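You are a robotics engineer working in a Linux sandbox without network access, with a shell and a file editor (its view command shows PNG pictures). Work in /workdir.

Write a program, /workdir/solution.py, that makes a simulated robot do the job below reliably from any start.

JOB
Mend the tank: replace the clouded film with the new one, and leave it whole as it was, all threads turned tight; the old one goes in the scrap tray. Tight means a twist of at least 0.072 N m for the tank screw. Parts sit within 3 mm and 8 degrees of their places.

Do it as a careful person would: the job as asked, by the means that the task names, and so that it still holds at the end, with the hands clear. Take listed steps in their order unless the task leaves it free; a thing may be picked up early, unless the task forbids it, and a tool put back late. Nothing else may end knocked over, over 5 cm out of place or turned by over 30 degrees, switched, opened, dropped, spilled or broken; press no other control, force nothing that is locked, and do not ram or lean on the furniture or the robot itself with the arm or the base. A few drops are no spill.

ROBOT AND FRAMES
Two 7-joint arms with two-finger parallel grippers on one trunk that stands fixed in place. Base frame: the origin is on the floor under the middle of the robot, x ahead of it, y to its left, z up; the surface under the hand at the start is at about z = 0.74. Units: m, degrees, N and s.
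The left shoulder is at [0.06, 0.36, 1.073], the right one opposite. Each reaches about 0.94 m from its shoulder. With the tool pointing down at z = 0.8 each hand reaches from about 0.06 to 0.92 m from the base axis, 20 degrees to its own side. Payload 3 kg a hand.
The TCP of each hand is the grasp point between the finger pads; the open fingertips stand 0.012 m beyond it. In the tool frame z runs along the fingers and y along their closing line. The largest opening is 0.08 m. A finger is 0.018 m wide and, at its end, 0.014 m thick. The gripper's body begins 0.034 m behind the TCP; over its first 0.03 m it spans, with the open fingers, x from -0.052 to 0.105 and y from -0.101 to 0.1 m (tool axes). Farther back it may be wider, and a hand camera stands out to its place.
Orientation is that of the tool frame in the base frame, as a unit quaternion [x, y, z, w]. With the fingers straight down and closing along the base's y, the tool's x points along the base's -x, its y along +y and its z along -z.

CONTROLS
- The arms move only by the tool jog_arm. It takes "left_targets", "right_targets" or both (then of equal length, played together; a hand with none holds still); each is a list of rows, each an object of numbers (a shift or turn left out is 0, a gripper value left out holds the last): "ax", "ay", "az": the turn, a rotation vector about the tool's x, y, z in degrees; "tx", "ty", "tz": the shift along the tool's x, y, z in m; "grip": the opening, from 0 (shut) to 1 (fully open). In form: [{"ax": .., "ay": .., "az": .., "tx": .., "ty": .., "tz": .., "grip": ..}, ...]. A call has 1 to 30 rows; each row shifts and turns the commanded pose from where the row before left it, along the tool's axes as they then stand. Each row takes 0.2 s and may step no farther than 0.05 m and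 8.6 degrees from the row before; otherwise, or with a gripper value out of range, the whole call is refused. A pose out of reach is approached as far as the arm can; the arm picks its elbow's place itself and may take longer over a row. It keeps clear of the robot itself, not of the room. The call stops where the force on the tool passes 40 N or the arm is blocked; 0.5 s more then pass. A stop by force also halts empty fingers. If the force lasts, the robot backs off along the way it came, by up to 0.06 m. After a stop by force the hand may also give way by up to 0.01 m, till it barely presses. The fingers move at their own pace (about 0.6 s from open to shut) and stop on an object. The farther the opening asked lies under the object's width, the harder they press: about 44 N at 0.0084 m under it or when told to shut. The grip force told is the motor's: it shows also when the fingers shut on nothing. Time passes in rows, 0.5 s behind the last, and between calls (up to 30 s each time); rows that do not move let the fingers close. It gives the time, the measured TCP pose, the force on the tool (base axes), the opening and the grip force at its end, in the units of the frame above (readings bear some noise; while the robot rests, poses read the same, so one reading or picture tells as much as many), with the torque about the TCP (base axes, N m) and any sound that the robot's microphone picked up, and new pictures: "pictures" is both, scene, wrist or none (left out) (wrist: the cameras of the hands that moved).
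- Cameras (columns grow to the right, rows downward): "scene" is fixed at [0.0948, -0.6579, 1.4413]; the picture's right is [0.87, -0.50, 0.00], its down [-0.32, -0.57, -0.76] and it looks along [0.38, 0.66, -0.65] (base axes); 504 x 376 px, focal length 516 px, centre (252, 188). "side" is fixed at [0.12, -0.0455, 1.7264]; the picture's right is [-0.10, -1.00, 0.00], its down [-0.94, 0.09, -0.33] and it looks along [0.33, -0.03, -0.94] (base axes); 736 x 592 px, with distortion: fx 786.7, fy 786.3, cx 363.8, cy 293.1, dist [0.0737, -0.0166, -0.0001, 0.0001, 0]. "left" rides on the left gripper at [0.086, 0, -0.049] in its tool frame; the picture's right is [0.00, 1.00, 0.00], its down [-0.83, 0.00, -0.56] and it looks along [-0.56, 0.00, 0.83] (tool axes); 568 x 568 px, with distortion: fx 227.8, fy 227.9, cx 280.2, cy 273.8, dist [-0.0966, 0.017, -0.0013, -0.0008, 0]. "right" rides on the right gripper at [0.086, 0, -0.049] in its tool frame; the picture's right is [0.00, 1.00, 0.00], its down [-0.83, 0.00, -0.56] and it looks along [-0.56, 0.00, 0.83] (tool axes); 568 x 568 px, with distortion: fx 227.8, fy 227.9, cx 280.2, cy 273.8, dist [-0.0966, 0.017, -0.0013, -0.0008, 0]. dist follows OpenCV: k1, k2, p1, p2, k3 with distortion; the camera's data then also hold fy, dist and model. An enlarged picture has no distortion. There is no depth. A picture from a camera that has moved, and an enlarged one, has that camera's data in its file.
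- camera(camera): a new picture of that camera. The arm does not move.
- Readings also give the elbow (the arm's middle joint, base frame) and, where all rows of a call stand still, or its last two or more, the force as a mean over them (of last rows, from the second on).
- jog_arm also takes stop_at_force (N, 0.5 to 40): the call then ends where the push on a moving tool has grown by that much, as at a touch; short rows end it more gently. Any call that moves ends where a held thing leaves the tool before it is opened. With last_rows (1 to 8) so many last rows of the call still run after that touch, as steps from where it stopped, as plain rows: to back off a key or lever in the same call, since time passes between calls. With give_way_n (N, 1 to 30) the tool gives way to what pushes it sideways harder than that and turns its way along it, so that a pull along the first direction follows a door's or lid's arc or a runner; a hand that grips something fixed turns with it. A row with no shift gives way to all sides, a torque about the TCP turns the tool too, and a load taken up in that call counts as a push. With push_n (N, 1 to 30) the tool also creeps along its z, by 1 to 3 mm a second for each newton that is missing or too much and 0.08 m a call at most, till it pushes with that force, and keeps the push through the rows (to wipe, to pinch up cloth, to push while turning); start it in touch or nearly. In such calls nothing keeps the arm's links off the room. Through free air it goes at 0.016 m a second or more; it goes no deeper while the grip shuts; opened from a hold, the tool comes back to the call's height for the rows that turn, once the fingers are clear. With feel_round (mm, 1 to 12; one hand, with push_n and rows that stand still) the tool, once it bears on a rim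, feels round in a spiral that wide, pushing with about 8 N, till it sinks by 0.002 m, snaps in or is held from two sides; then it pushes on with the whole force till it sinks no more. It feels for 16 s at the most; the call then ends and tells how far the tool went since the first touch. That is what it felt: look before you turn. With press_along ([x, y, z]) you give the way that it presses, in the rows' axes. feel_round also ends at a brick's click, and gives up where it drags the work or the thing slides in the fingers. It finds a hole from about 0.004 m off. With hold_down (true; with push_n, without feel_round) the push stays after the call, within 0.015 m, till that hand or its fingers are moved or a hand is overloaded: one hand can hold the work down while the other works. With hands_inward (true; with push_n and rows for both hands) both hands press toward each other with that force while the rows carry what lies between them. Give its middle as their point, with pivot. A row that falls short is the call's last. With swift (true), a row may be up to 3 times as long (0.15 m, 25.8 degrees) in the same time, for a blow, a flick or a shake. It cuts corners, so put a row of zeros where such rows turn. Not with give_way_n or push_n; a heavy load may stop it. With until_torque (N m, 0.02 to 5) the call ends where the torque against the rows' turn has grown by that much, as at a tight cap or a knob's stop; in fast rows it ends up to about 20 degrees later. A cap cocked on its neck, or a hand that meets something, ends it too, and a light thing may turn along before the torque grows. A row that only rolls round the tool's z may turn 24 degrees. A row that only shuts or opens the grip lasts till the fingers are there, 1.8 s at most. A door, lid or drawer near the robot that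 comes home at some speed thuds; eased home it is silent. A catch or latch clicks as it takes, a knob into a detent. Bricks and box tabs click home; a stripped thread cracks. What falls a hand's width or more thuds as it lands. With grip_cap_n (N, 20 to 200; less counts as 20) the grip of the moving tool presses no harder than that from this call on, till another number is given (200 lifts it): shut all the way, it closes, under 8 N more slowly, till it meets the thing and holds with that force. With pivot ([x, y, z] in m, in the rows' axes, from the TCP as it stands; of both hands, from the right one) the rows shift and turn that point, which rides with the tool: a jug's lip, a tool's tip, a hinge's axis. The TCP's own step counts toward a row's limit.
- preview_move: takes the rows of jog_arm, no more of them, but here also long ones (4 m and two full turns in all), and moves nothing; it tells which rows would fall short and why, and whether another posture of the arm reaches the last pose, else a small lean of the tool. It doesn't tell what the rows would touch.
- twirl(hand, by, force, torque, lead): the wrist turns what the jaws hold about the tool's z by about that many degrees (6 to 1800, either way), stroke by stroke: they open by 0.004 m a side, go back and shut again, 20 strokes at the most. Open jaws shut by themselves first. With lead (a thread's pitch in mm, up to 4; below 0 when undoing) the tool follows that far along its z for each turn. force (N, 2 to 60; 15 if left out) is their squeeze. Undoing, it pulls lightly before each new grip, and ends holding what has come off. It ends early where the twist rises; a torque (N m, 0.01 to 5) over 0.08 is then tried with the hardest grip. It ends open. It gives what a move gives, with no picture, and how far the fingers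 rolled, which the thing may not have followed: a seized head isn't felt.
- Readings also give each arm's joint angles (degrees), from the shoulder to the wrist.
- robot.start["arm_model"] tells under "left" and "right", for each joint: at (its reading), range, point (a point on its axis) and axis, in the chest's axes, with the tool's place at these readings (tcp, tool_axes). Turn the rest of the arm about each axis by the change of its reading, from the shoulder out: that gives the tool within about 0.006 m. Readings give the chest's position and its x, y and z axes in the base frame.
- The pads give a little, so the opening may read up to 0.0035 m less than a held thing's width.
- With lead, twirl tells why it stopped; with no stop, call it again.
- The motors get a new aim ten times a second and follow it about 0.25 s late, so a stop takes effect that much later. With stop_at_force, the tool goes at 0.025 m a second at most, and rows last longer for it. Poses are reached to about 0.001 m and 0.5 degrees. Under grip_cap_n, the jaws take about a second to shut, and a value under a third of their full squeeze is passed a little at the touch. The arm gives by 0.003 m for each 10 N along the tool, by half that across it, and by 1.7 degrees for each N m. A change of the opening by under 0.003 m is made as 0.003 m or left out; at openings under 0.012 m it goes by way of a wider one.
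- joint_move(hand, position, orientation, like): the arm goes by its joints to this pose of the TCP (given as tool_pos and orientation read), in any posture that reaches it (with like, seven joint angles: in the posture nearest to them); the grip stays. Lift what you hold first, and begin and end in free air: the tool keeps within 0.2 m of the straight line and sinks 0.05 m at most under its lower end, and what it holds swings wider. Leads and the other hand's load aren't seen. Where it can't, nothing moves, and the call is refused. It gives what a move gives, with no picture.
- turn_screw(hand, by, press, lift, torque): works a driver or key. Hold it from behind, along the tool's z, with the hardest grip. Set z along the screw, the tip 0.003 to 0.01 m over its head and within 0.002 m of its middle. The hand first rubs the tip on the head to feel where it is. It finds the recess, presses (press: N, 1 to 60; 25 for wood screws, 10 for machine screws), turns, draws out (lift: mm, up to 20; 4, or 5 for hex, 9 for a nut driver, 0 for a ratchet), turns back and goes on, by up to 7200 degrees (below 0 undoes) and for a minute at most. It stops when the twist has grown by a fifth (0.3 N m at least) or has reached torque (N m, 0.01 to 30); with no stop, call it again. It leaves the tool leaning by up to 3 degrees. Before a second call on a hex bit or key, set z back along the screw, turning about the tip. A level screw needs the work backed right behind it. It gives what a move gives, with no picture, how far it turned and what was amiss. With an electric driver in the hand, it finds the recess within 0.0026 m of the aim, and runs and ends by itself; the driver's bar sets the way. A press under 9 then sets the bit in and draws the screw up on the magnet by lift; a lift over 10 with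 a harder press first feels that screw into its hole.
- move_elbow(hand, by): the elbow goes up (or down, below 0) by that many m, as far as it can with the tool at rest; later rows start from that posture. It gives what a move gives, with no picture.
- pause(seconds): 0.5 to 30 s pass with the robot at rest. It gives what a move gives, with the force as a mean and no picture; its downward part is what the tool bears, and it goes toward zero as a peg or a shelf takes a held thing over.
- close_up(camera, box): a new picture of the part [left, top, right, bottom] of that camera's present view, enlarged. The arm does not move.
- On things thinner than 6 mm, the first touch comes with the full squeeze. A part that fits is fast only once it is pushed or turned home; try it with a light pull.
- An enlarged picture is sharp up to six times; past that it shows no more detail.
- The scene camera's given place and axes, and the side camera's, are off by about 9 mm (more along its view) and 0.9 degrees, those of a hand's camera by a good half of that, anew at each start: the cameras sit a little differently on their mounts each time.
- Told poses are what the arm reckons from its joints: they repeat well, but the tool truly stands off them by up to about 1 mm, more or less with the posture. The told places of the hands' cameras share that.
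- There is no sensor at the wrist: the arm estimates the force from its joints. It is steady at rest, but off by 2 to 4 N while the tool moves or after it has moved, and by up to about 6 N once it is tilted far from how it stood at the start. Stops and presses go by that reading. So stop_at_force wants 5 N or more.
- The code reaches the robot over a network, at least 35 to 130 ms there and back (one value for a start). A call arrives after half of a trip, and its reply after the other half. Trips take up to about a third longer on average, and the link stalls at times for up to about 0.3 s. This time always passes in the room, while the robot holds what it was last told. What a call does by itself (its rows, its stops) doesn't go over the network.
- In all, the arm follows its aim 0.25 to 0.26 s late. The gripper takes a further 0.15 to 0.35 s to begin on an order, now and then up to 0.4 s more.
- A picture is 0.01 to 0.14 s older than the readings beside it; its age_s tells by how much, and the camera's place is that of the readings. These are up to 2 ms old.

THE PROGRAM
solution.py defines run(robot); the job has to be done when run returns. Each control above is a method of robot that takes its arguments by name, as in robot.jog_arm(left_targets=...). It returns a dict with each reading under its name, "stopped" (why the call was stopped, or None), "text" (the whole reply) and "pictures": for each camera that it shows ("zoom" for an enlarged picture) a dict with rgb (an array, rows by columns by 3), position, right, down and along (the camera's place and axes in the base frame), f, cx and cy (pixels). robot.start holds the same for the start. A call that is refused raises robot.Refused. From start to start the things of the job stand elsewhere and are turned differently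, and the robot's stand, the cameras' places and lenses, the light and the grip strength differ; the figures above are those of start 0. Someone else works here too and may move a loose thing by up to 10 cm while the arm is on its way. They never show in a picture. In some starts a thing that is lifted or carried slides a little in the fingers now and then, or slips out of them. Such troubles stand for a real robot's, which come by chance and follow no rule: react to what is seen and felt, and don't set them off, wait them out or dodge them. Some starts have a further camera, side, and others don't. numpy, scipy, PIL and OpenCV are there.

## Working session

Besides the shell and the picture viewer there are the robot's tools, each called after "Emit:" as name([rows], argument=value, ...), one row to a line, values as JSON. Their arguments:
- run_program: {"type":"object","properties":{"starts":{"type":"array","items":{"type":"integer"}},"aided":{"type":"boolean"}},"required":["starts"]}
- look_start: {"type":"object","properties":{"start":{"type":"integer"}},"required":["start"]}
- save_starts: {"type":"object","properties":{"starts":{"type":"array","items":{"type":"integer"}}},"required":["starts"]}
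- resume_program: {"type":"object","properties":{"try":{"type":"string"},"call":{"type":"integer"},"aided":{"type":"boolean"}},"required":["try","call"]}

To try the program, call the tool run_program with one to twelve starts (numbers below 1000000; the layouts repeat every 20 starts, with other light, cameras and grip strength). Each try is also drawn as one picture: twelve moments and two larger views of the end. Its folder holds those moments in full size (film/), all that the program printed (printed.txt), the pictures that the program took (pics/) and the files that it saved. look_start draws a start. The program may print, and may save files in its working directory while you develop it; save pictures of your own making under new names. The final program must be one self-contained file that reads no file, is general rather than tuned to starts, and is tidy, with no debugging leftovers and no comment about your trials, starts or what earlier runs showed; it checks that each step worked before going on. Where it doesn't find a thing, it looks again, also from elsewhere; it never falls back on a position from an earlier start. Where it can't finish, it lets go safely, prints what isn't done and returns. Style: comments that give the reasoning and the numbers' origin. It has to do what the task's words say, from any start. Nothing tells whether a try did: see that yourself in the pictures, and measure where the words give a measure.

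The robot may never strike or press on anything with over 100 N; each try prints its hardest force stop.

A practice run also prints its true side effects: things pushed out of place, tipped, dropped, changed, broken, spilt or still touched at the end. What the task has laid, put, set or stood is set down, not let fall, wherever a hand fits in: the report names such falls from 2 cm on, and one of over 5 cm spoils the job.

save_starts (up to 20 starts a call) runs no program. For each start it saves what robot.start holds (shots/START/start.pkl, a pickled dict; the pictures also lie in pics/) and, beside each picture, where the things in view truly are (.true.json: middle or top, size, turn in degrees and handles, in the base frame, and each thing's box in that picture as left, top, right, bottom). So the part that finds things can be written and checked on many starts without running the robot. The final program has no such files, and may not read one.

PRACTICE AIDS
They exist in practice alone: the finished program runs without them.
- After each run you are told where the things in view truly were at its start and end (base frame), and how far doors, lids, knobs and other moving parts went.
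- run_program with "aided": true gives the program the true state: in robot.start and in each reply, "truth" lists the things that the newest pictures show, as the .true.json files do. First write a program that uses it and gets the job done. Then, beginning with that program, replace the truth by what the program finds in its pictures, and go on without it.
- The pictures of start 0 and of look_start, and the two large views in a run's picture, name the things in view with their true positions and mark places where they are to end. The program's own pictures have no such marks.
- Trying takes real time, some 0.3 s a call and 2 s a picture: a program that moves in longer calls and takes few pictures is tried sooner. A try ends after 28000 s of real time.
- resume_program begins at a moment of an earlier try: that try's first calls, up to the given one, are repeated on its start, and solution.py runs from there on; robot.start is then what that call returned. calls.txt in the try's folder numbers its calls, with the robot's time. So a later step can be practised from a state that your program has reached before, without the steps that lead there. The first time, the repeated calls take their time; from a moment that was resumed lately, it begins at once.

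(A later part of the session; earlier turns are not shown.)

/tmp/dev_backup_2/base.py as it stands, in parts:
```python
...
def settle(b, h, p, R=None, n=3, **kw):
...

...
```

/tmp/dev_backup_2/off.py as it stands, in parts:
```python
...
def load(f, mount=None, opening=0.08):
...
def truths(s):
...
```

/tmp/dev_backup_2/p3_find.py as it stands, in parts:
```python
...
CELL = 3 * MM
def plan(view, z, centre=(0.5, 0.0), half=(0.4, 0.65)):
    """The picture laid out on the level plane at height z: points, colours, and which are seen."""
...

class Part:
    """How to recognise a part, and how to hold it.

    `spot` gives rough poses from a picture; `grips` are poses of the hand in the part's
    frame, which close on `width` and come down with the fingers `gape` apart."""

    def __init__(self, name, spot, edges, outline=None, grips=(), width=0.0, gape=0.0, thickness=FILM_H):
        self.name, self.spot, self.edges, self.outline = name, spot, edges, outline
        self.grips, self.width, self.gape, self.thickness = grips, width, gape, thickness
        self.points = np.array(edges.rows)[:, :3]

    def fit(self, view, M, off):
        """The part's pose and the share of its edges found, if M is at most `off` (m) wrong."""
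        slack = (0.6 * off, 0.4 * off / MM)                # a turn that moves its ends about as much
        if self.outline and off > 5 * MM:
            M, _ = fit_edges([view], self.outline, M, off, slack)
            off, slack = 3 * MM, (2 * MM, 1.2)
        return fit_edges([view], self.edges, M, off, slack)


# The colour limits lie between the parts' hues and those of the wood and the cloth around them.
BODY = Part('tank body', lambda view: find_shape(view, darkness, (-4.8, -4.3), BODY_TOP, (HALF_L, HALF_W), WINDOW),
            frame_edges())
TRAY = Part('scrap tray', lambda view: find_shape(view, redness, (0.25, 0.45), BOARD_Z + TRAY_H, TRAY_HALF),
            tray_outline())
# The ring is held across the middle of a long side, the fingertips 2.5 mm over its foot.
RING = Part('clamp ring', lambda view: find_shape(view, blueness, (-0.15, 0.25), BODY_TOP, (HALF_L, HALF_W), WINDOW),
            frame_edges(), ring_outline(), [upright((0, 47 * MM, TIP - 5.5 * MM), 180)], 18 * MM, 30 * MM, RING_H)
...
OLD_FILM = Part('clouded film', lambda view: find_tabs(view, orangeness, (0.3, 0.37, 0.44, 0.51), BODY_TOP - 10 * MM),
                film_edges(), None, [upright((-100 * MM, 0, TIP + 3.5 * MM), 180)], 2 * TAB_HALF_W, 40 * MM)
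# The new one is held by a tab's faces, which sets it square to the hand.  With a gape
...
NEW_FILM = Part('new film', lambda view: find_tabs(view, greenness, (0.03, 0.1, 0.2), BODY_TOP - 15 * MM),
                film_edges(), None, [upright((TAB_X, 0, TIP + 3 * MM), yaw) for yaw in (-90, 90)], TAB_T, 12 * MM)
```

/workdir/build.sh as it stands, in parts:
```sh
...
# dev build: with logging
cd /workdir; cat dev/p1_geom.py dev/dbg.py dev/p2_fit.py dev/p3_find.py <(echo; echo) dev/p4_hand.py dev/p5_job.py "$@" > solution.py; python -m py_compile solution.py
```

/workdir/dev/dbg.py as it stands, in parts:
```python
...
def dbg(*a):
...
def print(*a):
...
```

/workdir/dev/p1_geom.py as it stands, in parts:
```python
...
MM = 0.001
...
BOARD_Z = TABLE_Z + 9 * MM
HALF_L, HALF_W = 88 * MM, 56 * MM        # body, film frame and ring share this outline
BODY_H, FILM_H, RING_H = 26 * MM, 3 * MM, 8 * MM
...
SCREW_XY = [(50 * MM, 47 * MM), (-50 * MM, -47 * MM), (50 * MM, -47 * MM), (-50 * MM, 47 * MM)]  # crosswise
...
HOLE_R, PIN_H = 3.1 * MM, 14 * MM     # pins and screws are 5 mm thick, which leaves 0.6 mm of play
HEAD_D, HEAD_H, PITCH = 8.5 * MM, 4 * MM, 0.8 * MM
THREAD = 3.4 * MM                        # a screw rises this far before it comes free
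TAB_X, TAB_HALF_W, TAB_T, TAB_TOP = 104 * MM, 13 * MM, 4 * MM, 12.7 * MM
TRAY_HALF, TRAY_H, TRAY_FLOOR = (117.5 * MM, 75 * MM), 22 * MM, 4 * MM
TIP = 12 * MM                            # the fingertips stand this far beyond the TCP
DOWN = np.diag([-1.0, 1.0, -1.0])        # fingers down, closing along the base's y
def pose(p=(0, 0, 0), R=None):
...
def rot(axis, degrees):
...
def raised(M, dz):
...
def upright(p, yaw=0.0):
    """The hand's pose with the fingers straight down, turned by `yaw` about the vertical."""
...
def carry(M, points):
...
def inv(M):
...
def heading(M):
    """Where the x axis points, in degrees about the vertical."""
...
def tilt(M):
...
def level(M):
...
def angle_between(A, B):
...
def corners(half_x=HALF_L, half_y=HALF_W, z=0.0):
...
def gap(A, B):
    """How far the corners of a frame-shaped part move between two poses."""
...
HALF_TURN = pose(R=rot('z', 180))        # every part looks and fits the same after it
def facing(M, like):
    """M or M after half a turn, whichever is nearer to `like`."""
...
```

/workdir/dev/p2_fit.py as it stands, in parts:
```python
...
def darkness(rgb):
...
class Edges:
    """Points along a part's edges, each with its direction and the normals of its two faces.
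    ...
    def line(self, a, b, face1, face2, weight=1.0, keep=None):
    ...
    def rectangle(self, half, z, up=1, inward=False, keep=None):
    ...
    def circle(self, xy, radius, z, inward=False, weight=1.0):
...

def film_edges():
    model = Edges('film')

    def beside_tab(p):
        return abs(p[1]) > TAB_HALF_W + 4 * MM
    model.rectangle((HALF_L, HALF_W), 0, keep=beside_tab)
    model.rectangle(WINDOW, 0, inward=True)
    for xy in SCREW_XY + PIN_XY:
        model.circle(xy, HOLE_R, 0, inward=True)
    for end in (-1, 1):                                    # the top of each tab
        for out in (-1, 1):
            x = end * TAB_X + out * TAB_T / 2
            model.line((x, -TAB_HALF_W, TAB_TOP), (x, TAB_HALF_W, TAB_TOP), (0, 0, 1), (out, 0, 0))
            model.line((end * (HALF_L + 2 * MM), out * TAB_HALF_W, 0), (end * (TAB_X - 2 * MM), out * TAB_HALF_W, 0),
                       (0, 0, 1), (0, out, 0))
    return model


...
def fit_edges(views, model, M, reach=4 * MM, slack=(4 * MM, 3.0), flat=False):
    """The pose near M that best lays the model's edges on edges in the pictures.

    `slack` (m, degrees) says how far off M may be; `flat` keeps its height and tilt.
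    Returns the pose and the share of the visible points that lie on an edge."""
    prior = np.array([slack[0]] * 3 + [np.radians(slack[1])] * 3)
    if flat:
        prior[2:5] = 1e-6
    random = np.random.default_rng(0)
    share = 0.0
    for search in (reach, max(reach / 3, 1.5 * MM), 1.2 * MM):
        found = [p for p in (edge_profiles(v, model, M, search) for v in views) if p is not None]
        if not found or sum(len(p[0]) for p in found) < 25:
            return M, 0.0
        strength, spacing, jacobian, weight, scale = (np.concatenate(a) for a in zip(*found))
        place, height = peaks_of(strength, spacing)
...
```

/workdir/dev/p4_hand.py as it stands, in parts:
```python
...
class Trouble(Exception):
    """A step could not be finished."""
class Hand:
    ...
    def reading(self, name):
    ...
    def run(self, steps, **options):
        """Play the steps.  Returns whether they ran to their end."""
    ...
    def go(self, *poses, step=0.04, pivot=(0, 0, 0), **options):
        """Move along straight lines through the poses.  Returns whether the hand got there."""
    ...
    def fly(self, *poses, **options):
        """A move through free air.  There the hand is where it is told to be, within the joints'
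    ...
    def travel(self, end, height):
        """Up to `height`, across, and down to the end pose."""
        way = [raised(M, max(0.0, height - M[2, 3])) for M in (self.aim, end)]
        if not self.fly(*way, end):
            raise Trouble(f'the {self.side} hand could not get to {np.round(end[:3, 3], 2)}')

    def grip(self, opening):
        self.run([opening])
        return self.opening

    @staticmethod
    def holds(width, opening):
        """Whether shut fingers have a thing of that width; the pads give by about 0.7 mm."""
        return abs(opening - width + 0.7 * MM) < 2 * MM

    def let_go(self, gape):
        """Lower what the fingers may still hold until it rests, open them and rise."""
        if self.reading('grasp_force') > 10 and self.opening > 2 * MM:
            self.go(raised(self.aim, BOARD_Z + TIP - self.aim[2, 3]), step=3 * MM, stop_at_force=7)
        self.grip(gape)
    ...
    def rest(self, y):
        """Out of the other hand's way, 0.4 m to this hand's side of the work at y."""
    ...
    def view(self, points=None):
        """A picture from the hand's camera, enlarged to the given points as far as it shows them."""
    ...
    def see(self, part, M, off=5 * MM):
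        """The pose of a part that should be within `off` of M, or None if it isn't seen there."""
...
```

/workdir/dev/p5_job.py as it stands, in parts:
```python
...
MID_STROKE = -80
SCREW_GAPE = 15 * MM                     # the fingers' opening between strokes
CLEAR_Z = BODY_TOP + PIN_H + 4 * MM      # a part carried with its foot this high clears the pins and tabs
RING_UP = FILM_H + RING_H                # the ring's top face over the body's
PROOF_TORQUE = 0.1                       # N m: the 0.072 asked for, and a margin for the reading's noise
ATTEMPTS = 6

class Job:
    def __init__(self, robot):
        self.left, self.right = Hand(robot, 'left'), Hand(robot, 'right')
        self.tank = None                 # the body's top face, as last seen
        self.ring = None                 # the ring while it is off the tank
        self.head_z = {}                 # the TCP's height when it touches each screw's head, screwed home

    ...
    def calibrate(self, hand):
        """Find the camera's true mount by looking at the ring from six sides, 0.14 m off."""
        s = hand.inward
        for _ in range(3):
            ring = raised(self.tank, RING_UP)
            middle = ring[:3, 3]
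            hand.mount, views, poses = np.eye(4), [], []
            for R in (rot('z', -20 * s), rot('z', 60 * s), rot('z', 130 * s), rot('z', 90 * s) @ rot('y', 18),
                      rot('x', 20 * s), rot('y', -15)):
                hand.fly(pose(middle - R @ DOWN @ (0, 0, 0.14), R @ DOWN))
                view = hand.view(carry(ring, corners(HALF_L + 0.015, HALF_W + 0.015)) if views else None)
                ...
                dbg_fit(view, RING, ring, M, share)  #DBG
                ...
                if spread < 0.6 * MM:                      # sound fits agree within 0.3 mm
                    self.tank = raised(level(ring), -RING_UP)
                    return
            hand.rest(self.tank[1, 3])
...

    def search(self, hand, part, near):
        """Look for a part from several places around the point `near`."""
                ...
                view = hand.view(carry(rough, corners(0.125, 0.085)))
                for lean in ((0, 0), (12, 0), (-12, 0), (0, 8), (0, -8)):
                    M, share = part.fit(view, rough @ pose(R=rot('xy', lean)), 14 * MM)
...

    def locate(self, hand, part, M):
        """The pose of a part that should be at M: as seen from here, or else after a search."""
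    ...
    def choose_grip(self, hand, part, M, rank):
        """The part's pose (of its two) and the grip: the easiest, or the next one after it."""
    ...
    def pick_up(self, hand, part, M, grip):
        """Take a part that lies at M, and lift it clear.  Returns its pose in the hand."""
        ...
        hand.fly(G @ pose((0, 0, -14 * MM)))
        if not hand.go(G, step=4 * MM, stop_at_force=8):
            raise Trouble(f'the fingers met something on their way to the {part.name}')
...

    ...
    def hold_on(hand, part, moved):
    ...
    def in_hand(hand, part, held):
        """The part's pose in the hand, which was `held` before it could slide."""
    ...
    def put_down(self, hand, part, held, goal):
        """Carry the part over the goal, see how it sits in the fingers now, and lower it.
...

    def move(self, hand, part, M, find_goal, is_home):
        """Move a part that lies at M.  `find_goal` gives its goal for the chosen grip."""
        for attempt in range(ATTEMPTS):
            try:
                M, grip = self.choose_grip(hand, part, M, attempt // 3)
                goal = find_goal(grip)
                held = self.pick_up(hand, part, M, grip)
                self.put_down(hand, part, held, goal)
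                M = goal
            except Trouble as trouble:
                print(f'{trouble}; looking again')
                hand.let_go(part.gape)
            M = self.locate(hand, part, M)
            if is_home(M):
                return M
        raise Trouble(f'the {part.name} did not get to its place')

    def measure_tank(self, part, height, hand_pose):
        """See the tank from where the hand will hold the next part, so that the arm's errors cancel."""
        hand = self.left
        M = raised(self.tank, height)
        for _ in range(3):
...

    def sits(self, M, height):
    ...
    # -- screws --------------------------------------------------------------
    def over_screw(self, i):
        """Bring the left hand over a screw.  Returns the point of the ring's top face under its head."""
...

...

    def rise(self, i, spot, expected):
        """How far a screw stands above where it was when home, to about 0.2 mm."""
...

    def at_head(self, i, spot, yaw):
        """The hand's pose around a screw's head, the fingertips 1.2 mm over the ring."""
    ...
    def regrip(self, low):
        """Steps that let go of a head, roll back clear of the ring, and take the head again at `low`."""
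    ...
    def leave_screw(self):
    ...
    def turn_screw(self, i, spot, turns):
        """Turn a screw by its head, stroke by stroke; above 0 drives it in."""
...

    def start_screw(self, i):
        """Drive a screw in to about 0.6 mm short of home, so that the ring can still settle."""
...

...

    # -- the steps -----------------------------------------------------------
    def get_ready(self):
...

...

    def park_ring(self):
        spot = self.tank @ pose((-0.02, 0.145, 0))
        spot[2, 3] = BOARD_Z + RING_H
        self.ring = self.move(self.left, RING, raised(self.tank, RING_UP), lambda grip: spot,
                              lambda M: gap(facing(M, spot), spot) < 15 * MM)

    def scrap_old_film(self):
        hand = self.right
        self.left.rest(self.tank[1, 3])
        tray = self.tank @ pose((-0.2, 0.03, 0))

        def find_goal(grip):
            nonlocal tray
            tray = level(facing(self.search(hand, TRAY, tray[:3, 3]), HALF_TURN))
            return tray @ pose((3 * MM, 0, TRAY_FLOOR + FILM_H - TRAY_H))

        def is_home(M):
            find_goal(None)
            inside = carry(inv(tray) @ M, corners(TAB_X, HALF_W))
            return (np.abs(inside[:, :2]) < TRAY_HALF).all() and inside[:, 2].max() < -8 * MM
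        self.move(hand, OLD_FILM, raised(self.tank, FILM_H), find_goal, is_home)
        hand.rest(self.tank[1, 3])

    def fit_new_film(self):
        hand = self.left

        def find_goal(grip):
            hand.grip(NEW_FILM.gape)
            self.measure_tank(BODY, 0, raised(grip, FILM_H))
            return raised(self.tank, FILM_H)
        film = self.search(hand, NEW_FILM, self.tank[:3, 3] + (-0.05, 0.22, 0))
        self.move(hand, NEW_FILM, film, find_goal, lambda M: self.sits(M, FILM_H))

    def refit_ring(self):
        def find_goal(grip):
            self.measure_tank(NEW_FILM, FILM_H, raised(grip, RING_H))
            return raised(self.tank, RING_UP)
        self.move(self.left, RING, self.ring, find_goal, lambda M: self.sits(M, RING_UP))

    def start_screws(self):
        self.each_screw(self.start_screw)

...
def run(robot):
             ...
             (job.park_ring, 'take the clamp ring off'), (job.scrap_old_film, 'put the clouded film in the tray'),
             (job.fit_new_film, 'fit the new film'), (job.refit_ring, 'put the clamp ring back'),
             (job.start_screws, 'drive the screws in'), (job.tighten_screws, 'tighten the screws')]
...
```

```bash
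cd /workdir; cp -r dev /tmp/dev_backup_3; python - <<'E'
import re
def sub(f, a, b, n=1):
    s = open(f).read(); assert s.count(a) == n, (f, a, s.count(a)); open(f, 'w').write(s.replace(a, b))
g = 'dev/p1_geom.py'
sub(g, "HEAD_D, HEAD_H, PITCH = 8.5 * MM, 4 * MM, 0.8 * MM", "HEAD_D, HEAD_H, SHANK, PITCH = 8.5 * MM, 4 * MM, 16 * MM, 0.8 * MM")
sub(g, "TIP = 12 * MM ", """STRIP_HALF, STRIP_H, SOCKET_R = (63 * MM, 12 * MM), 10 * MM, 2.85 * MM     # the strip that holds loose screws
SOCKET_XY = [(x * MM, 0.0) for x in (51, 17, -17, -51)]
TIP = 12 * MM """)
f = 'dev/p2_fit.py'
sub(f, "def film_edges():", '''def strip_edges():
    model = Edges('strip')
    model.rectangle(STRIP_HALF, 0)
    for xy in SOCKET_XY:                                   # screws may hide these
        model.circle(xy, SOCKET_R, 0, inward=True, weight=0.5)
    return model


def film_edges():''')
f = 'dev/p3_find.py'
sub(f, "class Part:", '''def find_strip(view):
    """The level pose of the screw strip, from four dark spots in a row with none between them."""
    points, rgb, seen = plan(view, BOARD_Z + STRIP_H)
    spots = cv2.morphologyEx(darkness(rgb), cv2.MORPH_TOPHAT, np.ones((7, 7))) * seen      # under 21 mm wide
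    near_spot = cv2.dilate(spots, np.ones((3, 3)))
    between = np.mean([SOCKET_XY[1:], SOCKET_XY[:-1]], 0)
    best, found = 0.25, []
    for turn in range(0, 180, 3):
        def sample(image, places):
            return [np.roll(image, -np.round(rot('z', turn)[:2, :2] @ xy / CELL).astype(int), (0, 1)) for xy in places]
        score = np.min(sample(near_spot, SOCKET_XY), 0) - np.max(sample(spots, between), 0)
        at = np.unravel_index(score.argmax(), score.shape)
        if score[at] > best:
            best, found = score[at], [pose(points[at], rot('z', turn))]
    return found


class Part:''')
sub(f, "# The ring is held across", "STRIP = Part('screw strip', find_strip, strip_edges())\n# The ring is held across")
sub(f, "[upright((-100 * MM, 0, TIP + 3.5 * MM), 180)]", "[upright((-99.5 * MM, 0, TIP - 2.5 * MM), 180)]")
sub(f, "upright((TAB_X, 0, TIP + 3 * MM), yaw)", "upright((TAB_X, 0, TIP + 1.5 * MM), yaw)")
E
cat > dev/t9.py <<'E'
exec(open('/workdir/dev/off.py').read())
st = pickle.load(open('runs/024_start21/cal.pkl','rb'))
mount = st['mounts'][0]
for n in (5,8,30,36,42,48):
    v = load(f'runs/024_start21/pics/{n:03d}_left.png', mount); t=time.time()
    for M in find_strip(v): 
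        F, sh = STRIP.fit(v, M, 14*MM); print(n, M[:3,3]*1000, heading(M), '->', F[:3,3]*1000, heading(F), tilt(F), sh, time.time()-t)
for s in range(20):
    v = load(f'shots/{s}/pics/000_left.png'); k = np.array(truths(s)['blue clamp ring']['centre'])
    print(s, [((M[:2,3]-k[:2])*1000, round(heading(M))) for M in find_strip(v)])
E
python dev/t9.py
```

```text
5 [448. 238. 759.] 89.99999999999999 -> [443.75 240.65 766.7 ] 91.40318976626392 15.40955221461779 0.7605633802816901 0.20160722732543945
8 [ 829. -182.  759.] 96.00000000000001 -> [ 830.86 -183.86  749.28] 99.44300935849233 11.824062707357088 0.6161971830985915 0.1679675579071045
30 [448. 238. 759.] 89.99999999999999 -> [444.79 240.74 758.86] 89.78373156114797 0.5038451472553602 0.9929577464788732 0.16382646560668945
36 [445. 238. 759.] 92.99999999999999 -> [444.91 239.95 758.48] 89.8573713046161 0.37647839827965845 0.9859154929577465 0.17149758338928223
42 [445. 238. 759.] 87.0 -> [445.49 240.86 758.48] 89.66624096596696 0.2870197456374513 0.9577464788732394 0.15981578826904297
48 [442. 241. 759.] 87.0 -> [444.64 240.25 758.45] 89.72247314012634 0.39004173399588016 1.0 0.16200709342956543
0 [(array([-34., -41.]), 90)]
1 [(array([-179.,  327.]), 0)]
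2 [(array([ 185., -172.]), 51)]
3 [(array([ 194., -110.]), 114)]
4 [(array([-213.,  281.]), 90)]
5 [(array([ 170., -117.]), 114)]
6 [(array([-178.,  217.]), 90)]
7 [(array([-199.,  218.]), 90)]
8 [(array([-185.,  222.]), 90)]
9 [(array([-185.,  212.]), 90)]
10 [(array([-187.,  212.]), 87)]
11 [(array([-184.,  217.]), 87)]
12 [(array([-198.,  215.]), 87)]
13 [(array([-180.,  206.]), 90)]
14 [(array([ 223., -144.]), 126)]
15 [(array([-100.,  215.]), 90)]
16 [(array([ 300., -323.]), 84)]
17 [(array([-175.,  215.]), 93)]
18 [(array([-190.,  210.]), 90)]
19 [(array([-187.,  213.]), 87)]
```

```bash
cd /workdir; python - <<'E'
def sub(f, a, b, n=1):
    s = open(f).read(); assert s.count(a) == n, (f, a, s.count(a)); open(f, 'w').write(s.replace(a, b))
f = 'dev/p2_fit.py'
sub(f, "`flat` keeps its height and tilt.", "`flat` keeps its tilt.")
sub(f, "prior[2:5] = 1e-6", "prior[3:5] = np.radians(0.1)")
f = 'dev/p3_find.py'
sub(f, "plan(view, BOARD_Z + STRIP_H)", "plan(view, BOARD_Z + STRIP_H, view.tool[:2, 3], (0.2, 0.2))")
s = open(f).read()
a = s.index("class Part:"); b = s.index("# The colour limits")
s = s[:a] + '''class Part:
    """How to recognise a part, and how to hold it.

    `spot` gives rough poses from a picture; `grips` are poses of the hand in the part's
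    frame, which close on `width` and come down with the fingers `gape` apart."""

    def __init__(self, name, spot, edges, outline=None, grips=(), width=0.0, gape=0.0, thickness=FILM_H):
        self.name, self.spot, self.edges, self.outline = name, spot, edges, outline
        self.grips, self.width, self.gape, self.thickness = grips, width, gape, thickness
        self.points = np.array(edges.rows)[:, :3]
        self.flat = not grips                              # what is never lifted lies level

    def fit(self, view, M, off):
        """The part's pose and the share of its edges found, if M is at most `off` (m) wrong."""
        slack = (0.6 * off, 0.4 * off / MM)                # a turn that moves its ends about as much
        if self.outline and off > 5 * MM:
            M, _ = fit_edges([view], self.outline, M, off, slack, self.flat)
            off, slack = 3 * MM, (2 * MM, 1.2)
        return fit_edges([view], self.edges, M, off, slack, self.flat)


''' + s[b:]
open(f, 'w').write(s)

f = 'dev/p5_job.py'
s = open(f).read()
def rep(a, b):
    global s
    assert s.count(a) == 1, (a, s.count(a)); s = s.replace(a, b)
def between(a, b, new):
    global s
    i = s.index(a); j = s.index(b, i); s = s[:i] + new + s[j:]
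rep("PROOF_TORQUE = 0.1                       # N m: the 0.072 asked for, and a margin for the reading's noise\n",
"""TIGHT = 0.072                            # N m, as the job asks
SCREW_REACH = TIP + SHANK - 3 * MM       # TCP to tip of a carried screw: the fingertips reach 3 mm past its head
# Where a screw's tip is tried, in steps along the tool's x and y.  The fingers centre it along y.
TAPS = sorted(((x, y, 0) for x in range(-4, 5) for y in (-1, 0, 1)), key=lambda t: np.hypot(0.7 * t[0], t[1]))
""")
rep("        self.ring = None                 # the ring while it is off the tank\n",
    "        self.ring = None                 # the ring's top face, on the tank or off it\n        self.strip = None\n")
rep("                for lean in ((0, 0), (12, 0), (-12, 0), (0, 8), (0, -8)):", "                for lean in [(0, 0)] + [(12, 0), (-12, 0), (0, 8), (0, -8)] * (not part.flat):")
rep("                    self.tank = raised(level(ring), -RING_UP)\n                    return", "                    self.ring, self.tank = ring, raised(level(ring), -RING_UP)\n                    return")
between("        if not hand.go(G, step=4 * MM, stop_at_force=8):", "    @staticmethod\n    def hold_on", '''        if not hand.reach(G):
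            raise Trouble(f'the fingers met something on their way to the {part.name}')
        if not hand.holds(part.width, hand.grip(0)):
            raise Trouble(f'the fingers missed the {part.name}')
        # The free end may sag, so the lift is checked by eye before the part goes sideways.
        held = inv(grip)
        for _ in range(3):
            foot = carry(hand.pose @ held, corners(z=-part.thickness))[:, 2].min()
            self.hold_on(hand, part, hand.go(raised(hand.aim, max(CLEAR_Z - foot, 5 * MM)), step=4 * MM, stop_at_force=15))
            held = self.in_hand(hand, part, held)
            if part is RING and angle_between(held, inv(grip)) > 2.5:
                break                                      # a screw still has a thread
            if carry(hand.pose @ held, corners(z=-part.thickness))[:, 2].min() > CLEAR_Z - 3 * MM:
                return held
        raise Trouble(f'the {part.name} does not come up freely')

''')
between("    def move(self, hand, part, M, find_goal, is_home):", "    def measure_tank", '''    def move(self, hand, part, M, find_goal, is_home):
        """Move a part that lies at M.  `find_goal` gives its goal for its pose and the chosen grip."""
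        for attempt in range(ATTEMPTS):
            try:
                M, grip = self.choose_grip(hand, part, M, attempt // 3)
                goal = find_goal(M, grip, attempt)
                held = self.pick_up(hand, part, M, grip)
                self.put_down(hand, part, held, goal)
                M = goal
            except Trouble as trouble:
                print(f'{trouble}; looking again')
                hand.let_go(part.gape)
            M = self.locate(hand, part, M)
            if is_home(M):
                return M
        raise Trouble(f'the {part.name} did not get to its place')

    def over_tank(self, M):
        return np.linalg.norm(M[:2, 3] - self.tank[:2, 3]) < 0.09

''')
between("    def over_screw(self, i):", "    def rise(self", '''    def over_hole(self, part, M, xy):
        """Bring the left hand over a hole of a part that lies at about M.  Returns its pose as seen from there."""
        hand = self.left
        for _ in range(3):
            above = upright(carry(M, (*xy, TIP + 30 * MM)), MID_STROKE)
            hand.travel(above, above[2, 3])
            found = hand.see(part, M)
            if found is not None:
                return found
            M = facing(self.search(hand, part, M[:3, 3]), M)
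        raise Trouble(f'the {part.name} is not seen from close by')

    def over_screw(self, i):
        """Bring the left hand over a screw hole of the ring.  Returns the middle of its mouth."""
        self.ring = self.over_hole(RING, self.ring, SCREW_XY[i])
        return carry(self.ring, (*SCREW_XY[i], 0))

    def touch_head(self, spot, rise):
        """The TCP's height with the shut fingers on a screw's head, which stands about `rise` proud."""
        hand = self.left
        top = upright(spot + (0, 0, TIP + HEAD_H + rise), MID_STROKE)
        above = raised(top, 6 * MM)
        # Aiming 2.5 mm too low makes the arm give way with about 8 N.
        hand.run(hand.line(hand.aim, above) + [0.0] + hand.line(above, raised(top, -2.5 * MM), step=2 * MM))
        while hand.pose[2, 3] < hand.aim[2, 3] + 1.2 * MM and hand.aim[2, 3] > spot[2] + TIP - 2 * MM:
            hand.go(raised(hand.aim, -2 * MM), step=2 * MM)
        z = hand.pose[2, 3]
        hand.run(hand.line(hand.aim, above) + [SCREW_GAPE])
        return z

''')
between("    def start_screw(self, i):", "    # -- the steps", '''    def loosen_screw(self, i):
        self.turn_screw(i, self.over_screw(i), -1)

    def take_screw(self, foot):
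        """Lift a screw that stands in a hole, its tip at `foot`."""
        hand = self.left
        G = upright(foot + (0, 0, SCREW_REACH), MID_STROKE)
        hand.grip(SCREW_GAPE)
        hand.fly(raised(G, 12 * MM))
        if not hand.reach(G) or not hand.holds(HEAD_D, hand.grip(0)):
            raise Trouble('the fingers missed a screw')
        self.carry_screw(raised(G, 27 * MM), step=4 * MM)

    def carry_screw(self, *poses, **options):
        hand = self.left
        if not hand.go(*poses, **options) or not hand.holds(HEAD_D, hand.opening):
            raise Trouble('a screw slipped')

    def feed_screw(self, mouth, depths):
        """Feed the held screw into a hole, tapping around at each of the depths until its tip gets there."""
        hand = self.left
        centre, clear, pace = upright(mouth + (0, 0, SCREW_REACH), MID_STROKE), 2.5 * MM, 1.2 * MM
        for depth in depths:
            for n, tap in enumerate(TAPS):
                place = centre @ pose(np.multiply(tap, pace))
                self.carry_screw(raised(place, clear), raised(place, -depth), step=2.5 * MM)
                dbg('TAP', n, 'depth %.1f' % (depth * 1000), 'short %.2f' % ((hand.pose[2, 3] - hand.aim[2, 3]) * 1000))  #DBG
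                if hand.pose[2, 3] < hand.aim[2, 3] + 1.2 * MM:
                    break
                clear = hand.pose[2, 3] - centre[2, 3] + 2 * MM
                self.carry_screw(raised(place, clear), step=4 * MM)
            else:
                raise Trouble('a screw does not go into its hole')
            centre, clear, pace = place, -depth, 0.5 * MM
        hand.grip(SCREW_GAPE)
        hand.fly(raised(hand.aim, 20 * MM))

    def stow_screw(self, i):
        """From the parked ring, where it stands on the board, to the strip."""
        hand = self.left
        self.strip = self.over_hole(STRIP, self.strip, SOCKET_XY[i])
        mouth = carry(self.strip, (*SOCKET_XY[i], 0))
        self.take_screw(self.over_screw(i) - (0, 0, RING_H))
        hand.view(carry(hand.pose, [(0, -0.01, 0), (0, 0.01, 0.03)]))  #DBG
        self.carry_screw(upright((*mouth[:2], hand.aim[2, 3]), MID_STROKE), upright(mouth + (0, 0, SCREW_REACH + 5 * MM), MID_STROKE), step=0.025)
        hand.view(carry(hand.pose, [(0, -0.01, 0), (0, 0.01, 0.03)]))  #DBG
        self.feed_screw(mouth, (3 * MM, 9 * MM))
        dbg('STOWED', i, '%.2f' % ((self.touch_head(mouth, 6 * MM) - mouth[2] - TIP - HEAD_H) * 1000))  #DBG
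        hand.view(carry(pose(mouth), [(-0.01, -0.01, 0), (0.01, 0.01, 0.015)]))  #DBG

    def return_screw(self, i):
        """From the strip to the ring on the tank."""
        hand = self.left
        mouth = self.over_screw(i)
        above = upright(mouth + (0, 0, SCREW_REACH + 17 * MM), MID_STROKE)
        self.strip = self.over_hole(STRIP, self.strip, SOCKET_XY[i])
        self.take_screw(carry(self.strip, (*SOCKET_XY[i], -STRIP_H)))
        hand.view(carry(hand.pose, [(0, -0.01, 0), (0, 0.01, 0.03)]))  #DBG
        self.carry_screw(raised(hand.aim, above[2, 3] - hand.aim[2, 3]), above, raised(above, -12 * MM), step=0.025)
        hand.view(carry(hand.pose, [(0, -0.01, 0), (0, 0.01, 0.03)]))  #DBG
        self.feed_screw(mouth, (3 * MM, 11.5 * MM))
        self.rise(i, mouth, THREAD)

    def start_screw(self, i):
        """Drive a screw in to about 0.6 mm short of home, so that the ring can still settle."""
        spot = self.over_screw(i)
        rise = self.rise(i, spot, THREAD)
        if rise < -1.5 * MM:
            raise Trouble('a screw is missing')
        if rise > 1.5 * MM:
            self.turn_screw(i, spot, min(rise - 0.5 * MM, 2.65 * MM) / PITCH)
            if self.rise(i, spot, 1 * MM) > 1.5 * MM:
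                raise Trouble('a screw does not take its thread')

    def tighten_screw(self, i):
        """Turn a screw home, prove the twist at the wrist, and go on until the pads slip."""
        hand = self.left
        spot = self.over_screw(i)
        self.turn_screw(i, spot, max(self.rise(i, spot, 0.5 * MM), 0) / PITCH + 0.4)
        if abs(self.rise(i, spot, 0)) > 0.5 * MM:
            raise Trouble('a screw is not home')
        hand.run(self.regrip(self.at_head(i, spot, MID_STROKE)))
        squeeze = hand.reading('grasp_force')
        hand.reply = hand.robot.twirl(hand=hand.side, by=360, force=60, torque=TIGHT, lead=PITCH / MM)
        hand.aim = hand.pose
        reason = hand.reply['stopped']
        dbg('TORQUE', i, reason, hand.reply['fingers rolled'], 'squeeze', squeeze)  #DBG
        self.leave_screw()
        # The pads slip at 0.1 to 0.2 N m, by the grip's strength; that adds a safe margin.
        self.turn_screw(i, spot, 0.6)
        if squeeze < 28:
            self.twist_down(i, spot)
        if 'torque' not in (reason or ''):
            raise Trouble('a screw is not tight yet')

    def twist_down(self, i, spot):
        """Twist the shut fingertips on a head under 30 N, which gives more than a weak grip does."""
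        hand = self.left
        top = upright((*spot[:2], self.head_z[i] - 1 * MM), MID_STROKE + 30)
        above = raised(top, 8 * MM)
        hand.run(hand.line(hand.aim, above) + [0.0] + hand.line(above, top, step=2 * MM))
        hand.run([top] * 8 + hand.line(top, upright(top[:3, 3], MID_STROKE - 30), turn=6), push_n=30)
        hand.aim = hand.pose
        hand.fly(raised(hand.aim, 15 * MM))
        self.leave_screw()

    def each_screw(self, step):
        """Do a step for every screw, crosswise; one that fails doesn't keep the others from it."""
        failed = None
        for i in range(len(SCREW_XY)):
            for attempt in range(ATTEMPTS):
                try:
                    step(i)
                    break
                except Trouble as trouble:
                    print(f'{trouble}; trying again')
                    self.left.let_go(SCREW_GAPE)
                    if attempt == ATTEMPTS - 1:
                        failed = trouble
        if failed:
            raise failed

''')
between("    def park_ring(self):", "    def start_screws", '''    def park_ring(self):
        """The loose screws hang in the ring and come along; on the board they stand up in it."""
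        self.tank = raised(level(self.ring), -RING_UP)
        spot = self.tank @ pose((-0.02, 0.145, 0))
        spot[2, 3] = BOARD_Z + RING_H

        def find_goal(M, grip, attempt):
            if attempt and self.sits(M, RING_UP):
                self.each_screw(self.loosen_screw)
            return spot
        self.ring = facing(self.move(self.left, RING, self.ring, find_goal,
                                     lambda M: gap(facing(M, spot), spot) < 15 * MM), spot)

    def scrap_old_film(self):
        hand = self.right
        self.left.rest(self.tank[1, 3])
        tray = self.tank @ pose((-0.2, 0.03, 0))

        def find_goal(*_):
            nonlocal tray
            tray = level(facing(self.search(hand, TRAY, tray[:3, 3]), HALF_TURN))
            return tray @ pose((3 * MM, 0, TRAY_FLOOR + FILM_H - TRAY_H))

        def is_home(M):
            find_goal()
            inside = carry(inv(tray) @ M, corners(TAB_X, HALF_W))
            return (np.abs(inside[:, :2]) < TRAY_HALF).all() and inside[:, 2].max() < -8 * MM
        self.move(hand, OLD_FILM, raised(self.tank, FILM_H), find_goal, is_home)
        hand.rest(self.tank[1, 3])

    def fit_new_film(self):
        hand = self.left

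        def find_goal(M, grip, attempt):
            if not self.over_tank(M):
                hand.grip(NEW_FILM.gape)
                self.measure_tank(BODY, 0, raised(grip, FILM_H))
            return raised(self.tank, FILM_H)
        film = self.search(hand, NEW_FILM, self.tank[:3, 3] + (-0.05, 0.22, 0))
        self.move(hand, NEW_FILM, film, find_goal, lambda M: self.sits(M, FILM_H))

    def stow_screws(self):
        """Screws that hang in the ring would land on the film and be pushed out, so they wait in the strip."""
        self.left.grip(0.08)
        self.strip = facing(self.search(self.left, STRIP, self.tank[:3, 3] + (-0.15, 0.2, 0)), self.tank)
        self.each_screw(self.stow_screw)

    def refit_ring(self):
        def find_goal(M, grip, attempt):
            if not self.over_tank(M):
                self.measure_tank(NEW_FILM, FILM_H, raised(grip, RING_H))
            return raised(self.tank, RING_UP)
        self.ring = facing(self.move(self.left, RING, self.ring, find_goal, lambda M: self.sits(M, RING_UP)), self.tank)

    def return_screws(self):
        self.each_screw(self.return_screw)

''')
rep("(job.fit_new_film, 'fit the new film'), (job.refit_ring, 'put the clamp ring back'),",
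    "(job.fit_new_film, 'fit the new film'), (job.stow_screws, 'take the screws out of the ring'),\n             (job.refit_ring, 'put the clamp ring back'), (job.return_screws, 'put the screws back'),")
open(f, 'w').write(s)

f = 'dev/p4_hand.py'
sub(f, "    def grip(self, opening):", '''    def reach(self, G):
        """Go down gently to a grip.  A touch within 2 mm of it is only the fingertips meeting the bottom."""
        return self.go(G, step=4 * MM, stop_at_force=8) or np.linalg.norm(self.pose[:3, 3] - G[:3, 3]) < 2 * MM

    def grip(self, opening):''')
E
./build.sh && python dev/t9.py | head -12
```

```text
5 [448.49 238.27 759.  ] 89.99999999999999 -> [445.51 240.29 758.89] 89.66768064458383 0.00825457560840742 0.6267605633802817 0.10604000091552734
8 [484.85 194.35 759.  ] 27.0 -> [475.96 203.1  747.54] 23.55892912037957 0.002668496403960016 0.23504273504273504 0.08148074150085449
30 [444.51 239.73 759.  ] 87.0 -> [444.79 240.75 758.89] 89.78375568178357 0.005955229636221956 0.9929577464788732 0.08655667304992676
36 [444.85 240.11 759.  ] 92.99999999999999 -> [444.88 240.02 758.52] 89.72741831448023 0.0329788042525012 0.9788732394366197 0.08321213722229004
42 [444.29 240.93 759.  ] 87.0 -> [445.53 240.82 758.53] 89.6170972519809 0.022111318716034663 0.9577464788732394 0.08734941482543945
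48 [441.56 237.79 759.  ] 89.99999999999999 -> [444.58 240.24 758.5 ] 89.73714286730166 0.057433231583069004 0.9929577464788732 0.08544921875
0 [(array([-73.4 , 134.33]), 33)]
1 [(array([-198.67,  212.53]), 87)]
2 [(array([-183.9 ,  213.47]), 108)]
3 [(array([-114.73,  227.53]), 69)]
4 [(array([-213.16,  281.57]), 90)]
5 [(array([-84.11, 237.84]), 105)]
```

Emit:
run_program(starts=[23,31,22,20], aided=true)

```text
start 23: the program ran to its end; ended at 1105 s after 650 calls; force stops 0; side effects: none; picture: runs/025_start23/film.png
truly, at the start (base frame, m): film middle [0.497, 0.114, 0.766], turned -177.0 degrees; blue clamp ring middle [0.53, -0.075, 0.782], turned -90.0 degrees; tank screw middle [0.483, -0.025, 0.78], turned -90.0 degrees; tank screw middle [0.483, -0.125, 0.78], turned -90.0 degrees; tank screw middle [0.577, -0.025, 0.78], turned -90.0 degrees; tank screw middle [0.577, -0.125, 0.78], turned -90.0 degrees; clouded film middle [0.53, -0.075, 0.783], turned -90.0 degrees; scrap tray top [0.5, -0.305, 0.753], turned 90.0 degrees; scrap tray middle [0.5, -0.305, 0.76], turned -90.0 degrees; stubby screwdriver middle [0.335, -0.242, 0.797], turned 95.0 degrees; teal work t-shirt middle [0.799, 0.315, 0.781], its own corners (two of the hem, then the upper outer ends) [[0.843, 0.451, 0.742], [0.817, 0.315, 0.741], [0.722, 0.401, 0.743], [0.878, 0.385, 0.741]], the middle of its top edge [0.79, 0.176, 0.749], 13% lying open; resin tank body middle [0.53, -0.075, 0.769], turned -90.0 degrees; folded teal t-shirt middle [0.477, 0.441, 0.769], turned -89.0 degrees; resin tank leaflet middle [0.755, -0.067, 0.873], turned -91.0 degrees; resin tank parts board middle [0.46, -0.075, 0.759], turned -90.0 degrees; folded teal t-shirt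 middle [0.494, 0.446, 0.749], turned -91.0 degrees
truly, at the end (base frame, m): film middle [0.528, -0.075, 0.783], turned 90.0 degrees; blue clamp ring middle [0.527, -0.075, 0.782], turned -90.0 degrees; tank screw middle [0.5, -0.032, 0.78], turned -93.0 degrees; tank screw middle [0.481, -0.132, 0.789], turned -1.0 degrees; tank screw middle [0.575, -0.024, 0.781], turned 132.0 degrees; tank screw middle [0.575, -0.124, 0.781], turned 160.0 degrees; clouded film middle [0.501, -0.299, 0.761], turned -5.0 degrees; scrap tray top [0.499, -0.309, 0.753], turned 89.0 degrees; folded teal t-shirt middle [0.477, 0.441, 0.769], turned -89.0 degrees; stubby screwdriver middle [0.333, -0.241, 0.797], turned 95.0 degrees; folded teal t-shirt middle [0.494, 0.446, 0.749], turned -91.0 degrees; scrap tray middle [0.499, -0.309, 0.76], turned -91.0 degrees
a screw is missing; trying again
a screw is missing; trying again
a screw is missing; trying again
a screw is missing; trying again
a screw is missing; trying again
a screw is missing; trying again
the fingers lost the screw; trying again
the fingers lost the screw; trying again
the fingers lost the screw; trying again
the fingers lost the screw; trying again
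the fingers lost the screw; trying again
the fingers lost the screw; trying again
Stopped: the fingers lost the screw. Not done: drive the screws in, tighten the screws.

start 31: the program ran to its end; ended at 1177 s after 559 calls; force stops 0; side effects: none; picture: runs/025_start31/film.png
truly, at the start (base frame, m): film middle [0.442, 0.306, 0.765], turned 56.0 degrees; blue clamp ring middle [0.53, 0.075, 0.782], turned -90.0 degrees; tank screw middle [0.483, 0.125, 0.78], turned -90.0 degrees; tank screw middle [0.483, 0.025, 0.78], turned -90.0 degrees; tank screw middle [0.577, 0.125, 0.78], turned -90.0 degrees; tank screw middle [0.577, 0.025, 0.78], turned -90.0 degrees; clouded film middle [0.53, 0.075, 0.783], turned -90.0 degrees; scrap tray top [0.5, -0.155, 0.753], turned 90.0 degrees; scrap tray middle [0.5, -0.155, 0.76], turned -90.0 degrees; stubby screwdriver middle [0.335, -0.092, 0.797], turned 95.0 degrees; resin tank body middle [0.53, 0.075, 0.769], turned -90.0 degrees; resin tank parts board middle [0.46, 0.075, 0.759], turned -90.0 degrees; resin tank leaflet middle [0.756, 0.095, 0.873], turned -95.0 degrees; folded teal t-shirt middle [0.476, 0.591, 0.769], turned -89.0 degrees
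truly, at the end (base frame, m): film middle [0.529, 0.074, 0.783], turned -90.0 degrees; blue clamp ring middle [0.529, 0.074, 0.782], turned -90.0 degrees; tank screw middle [0.482, 0.125, 0.78], turned -70.0 degrees; tank screw middle [0.482, 0.025, 0.78], turned 111.0 degrees; tank screw middle [0.576, 0.125, 0.78], turned 152.0 degrees; tank screw middle [0.576, 0.025, 0.78], turned 67.0 degrees; clouded film middle [0.498, -0.155, 0.761], turned 0.0 degrees; scrap tray top [0.499, -0.155, 0.753], turned 90.0 degrees; folded teal t-shirt middle [0.476, 0.591, 0.769], turned -89.0 degrees; stubby screwdriver middle [0.334, -0.092, 0.797], turned 95.0 degrees; folded teal t-shirt middle [0.493, 0.596, 0.749], turned -91.0 degrees; scrap tray middle [0.499, -0.155, 0.76], turned -90.0 degrees
The tank is mended.

start 22: the program ran to its end; ended at 853 s after 506 calls; force stops 1, the hardest at 40 N; side effects: none; picture: runs/025_start22/film.png
truly, at the start (base frame, m): film middle [0.421, 0.352, 0.766], turned 176.0 degrees; blue clamp ring middle [0.53, 0.125, 0.782], turned -90.0 degrees; tank screw middle [0.483, 0.175, 0.78], turned -90.0 degrees; tank screw middle [0.483, 0.075, 0.78], turned -90.0 degrees; tank screw middle [0.577, 0.175, 0.78], turned -90.0 degrees; tank screw middle [0.577, 0.075, 0.78], turned -90.0 degrees; clouded film middle [0.53, 0.125, 0.783], turned -90.0 degrees; scrap tray top [0.5, -0.105, 0.753], turned 90.0 degrees; resin tank leaflet middle [0.747, 0.05, 0.873], turned -91.0 degrees; folded teal t-shirt middle [0.477, 0.641, 0.769], turned -89.0 degrees; folded teal t-shirt middle [0.494, 0.646, 0.749], turned -91.0 degrees; scrap tray middle [0.5, -0.105, 0.76], turned -90.0 degrees; resin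 tank body middle [0.53, 0.125, 0.769], turned -90.0 degrees; teal work t-shirt middle [0.799, 0.515, 0.781], its own corners (two of the hem, then the upper outer ends) [[0.843, 0.651, 0.742], [0.817, 0.515, 0.741], [0.722, 0.601, 0.743], [0.878, 0.585, 0.741]], the middle of its top edge [0.79, 0.376, 0.749], 13% lying open; stubby screwdriver middle [0.335, -0.042, 0.797], turned 95.0 degrees; resin tank parts board middle [0.46, 0.125, 0.759], turned -90.0 degrees
truly, at the end (base frame, m): film middle [0.529, 0.125, 0.783], turned -90.0 degrees; blue clamp ring middle [0.529, 0.125, 0.782], turned -90.0 degrees; tank screw middle [0.482, 0.175, 0.784], turned -22.0 degrees; tank screw middle [0.481, 0.075, 0.784], turned 13.0 degrees; tank screw middle [0.576, 0.175, 0.784], turned -141.0 degrees; tank screw middle [0.575, 0.075, 0.784], turned -108.0 degrees; clouded film middle [0.499, -0.104, 0.761], turned 0.0 degrees; scrap tray top [0.499, -0.105, 0.753], turned 90.0 degrees; folded teal t-shirt middle [0.477, 0.641, 0.769], turned -89.0 degrees; stubby screwdriver middle [0.333, -0.042, 0.797], turned 95.0 degrees; folded teal t-shirt middle [0.494, 0.646, 0.749], turned -91.0 degrees; scrap tray middle [0.499, -0.105, 0.76], turned -90.0 degrees
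the clamp ring slipped or was held back; looking again
a screw slipped; trying again
the fingers missed a screw; trying again
the fingers missed a screw; trying again
the fingers missed a screw; trying again
the fingers missed a screw; trying again
the fingers missed a screw; trying again
Stopped: the fingers missed a screw. Not done: put the screws back, drive the screws in, tighten the screws.

start 20: the program ran to its end; ended at 817 s after 503 calls; force stops 1, the hardest at 40 N; side effects: none; picture: runs/025_start20/film.png
truly, at the start (base frame, m): film middle [0.438, 0.14, 0.765], turned 82.0 degrees; blue clamp ring middle [0.53, -0.075, 0.782], turned -90.0 degrees; tank screw middle [0.483, -0.025, 0.78], turned -90.0 degrees; tank screw middle [0.483, -0.125, 0.78], turned -90.0 degrees; tank screw middle [0.577, -0.025, 0.78], turned -90.0 degrees; tank screw middle [0.577, -0.125, 0.78], turned -90.0 degrees; clouded film middle [0.53, -0.075, 0.783], turned -90.0 degrees; scrap tray top [0.5, -0.305, 0.753], turned 90.0 degrees; scrap tray middle [0.5, -0.305, 0.76], turned -90.0 degrees; stubby screwdriver middle [0.335, -0.242, 0.797], turned 95.0 degrees; resin tank leaflet middle [0.747, -0.097, 0.873], turned -92.0 degrees; resin tank body middle [0.53, -0.075, 0.769], turned -90.0 degrees; resin tank parts board middle [0.46, -0.075, 0.759], turned -90.0 degrees; teal work t-shirt middle [0.799, 0.315, 0.781], its own corners (two of the hem, then the upper outer ends) [[0.843, 0.451, 0.742], [0.817, 0.315, 0.741], [0.722, 0.401, 0.743], [0.878, 0.385, 0.741]], the middle of its top edge [0.79, 0.176, 0.749], 13% lying open; folded teal t-shirt middle [0.477, 0.441, 0.769], turned -89.0 degrees; folded teal t-shirt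 middle [0.494, 0.446, 0.749], turned -91.0 degrees
truly, at the end (base frame, m): film middle [0.534, -0.074, 0.783], turned -91.0 degrees; blue clamp ring middle [0.535, -0.074, 0.782], turned -91.0 degrees; tank screw middle [0.488, -0.023, 0.784], turned -155.0 degrees; tank screw middle [0.487, -0.123, 0.784], turned -91.0 degrees; tank screw middle [0.582, -0.024, 0.784], turned -114.0 degrees; tank screw middle [0.581, -0.124, 0.784], turned -120.0 degrees; clouded film middle [0.5, -0.306, 0.761], turned 0.0 degrees; scrap tray top [0.502, -0.305, 0.753], turned 90.0 degrees; folded teal t-shirt middle [0.477, 0.441, 0.769], turned -89.0 degrees; folded teal t-shirt middle [0.494, 0.446, 0.749], turned -91.0 degrees; stubby screwdriver middle [0.337, -0.238, 0.797], turned 70.0 degrees; scrap tray middle [0.502, -0.305, 0.76], turned -90.0 degrees
a screw slipped; trying again
the fingers missed a screw; trying again
the fingers missed a screw; trying again
the fingers missed a screw; trying again
the fingers missed a screw; trying again
the fingers missed a screw; trying again
Stopped: the fingers missed a screw. Not done: put the screws back, drive the screws in, tighten the screws.
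```

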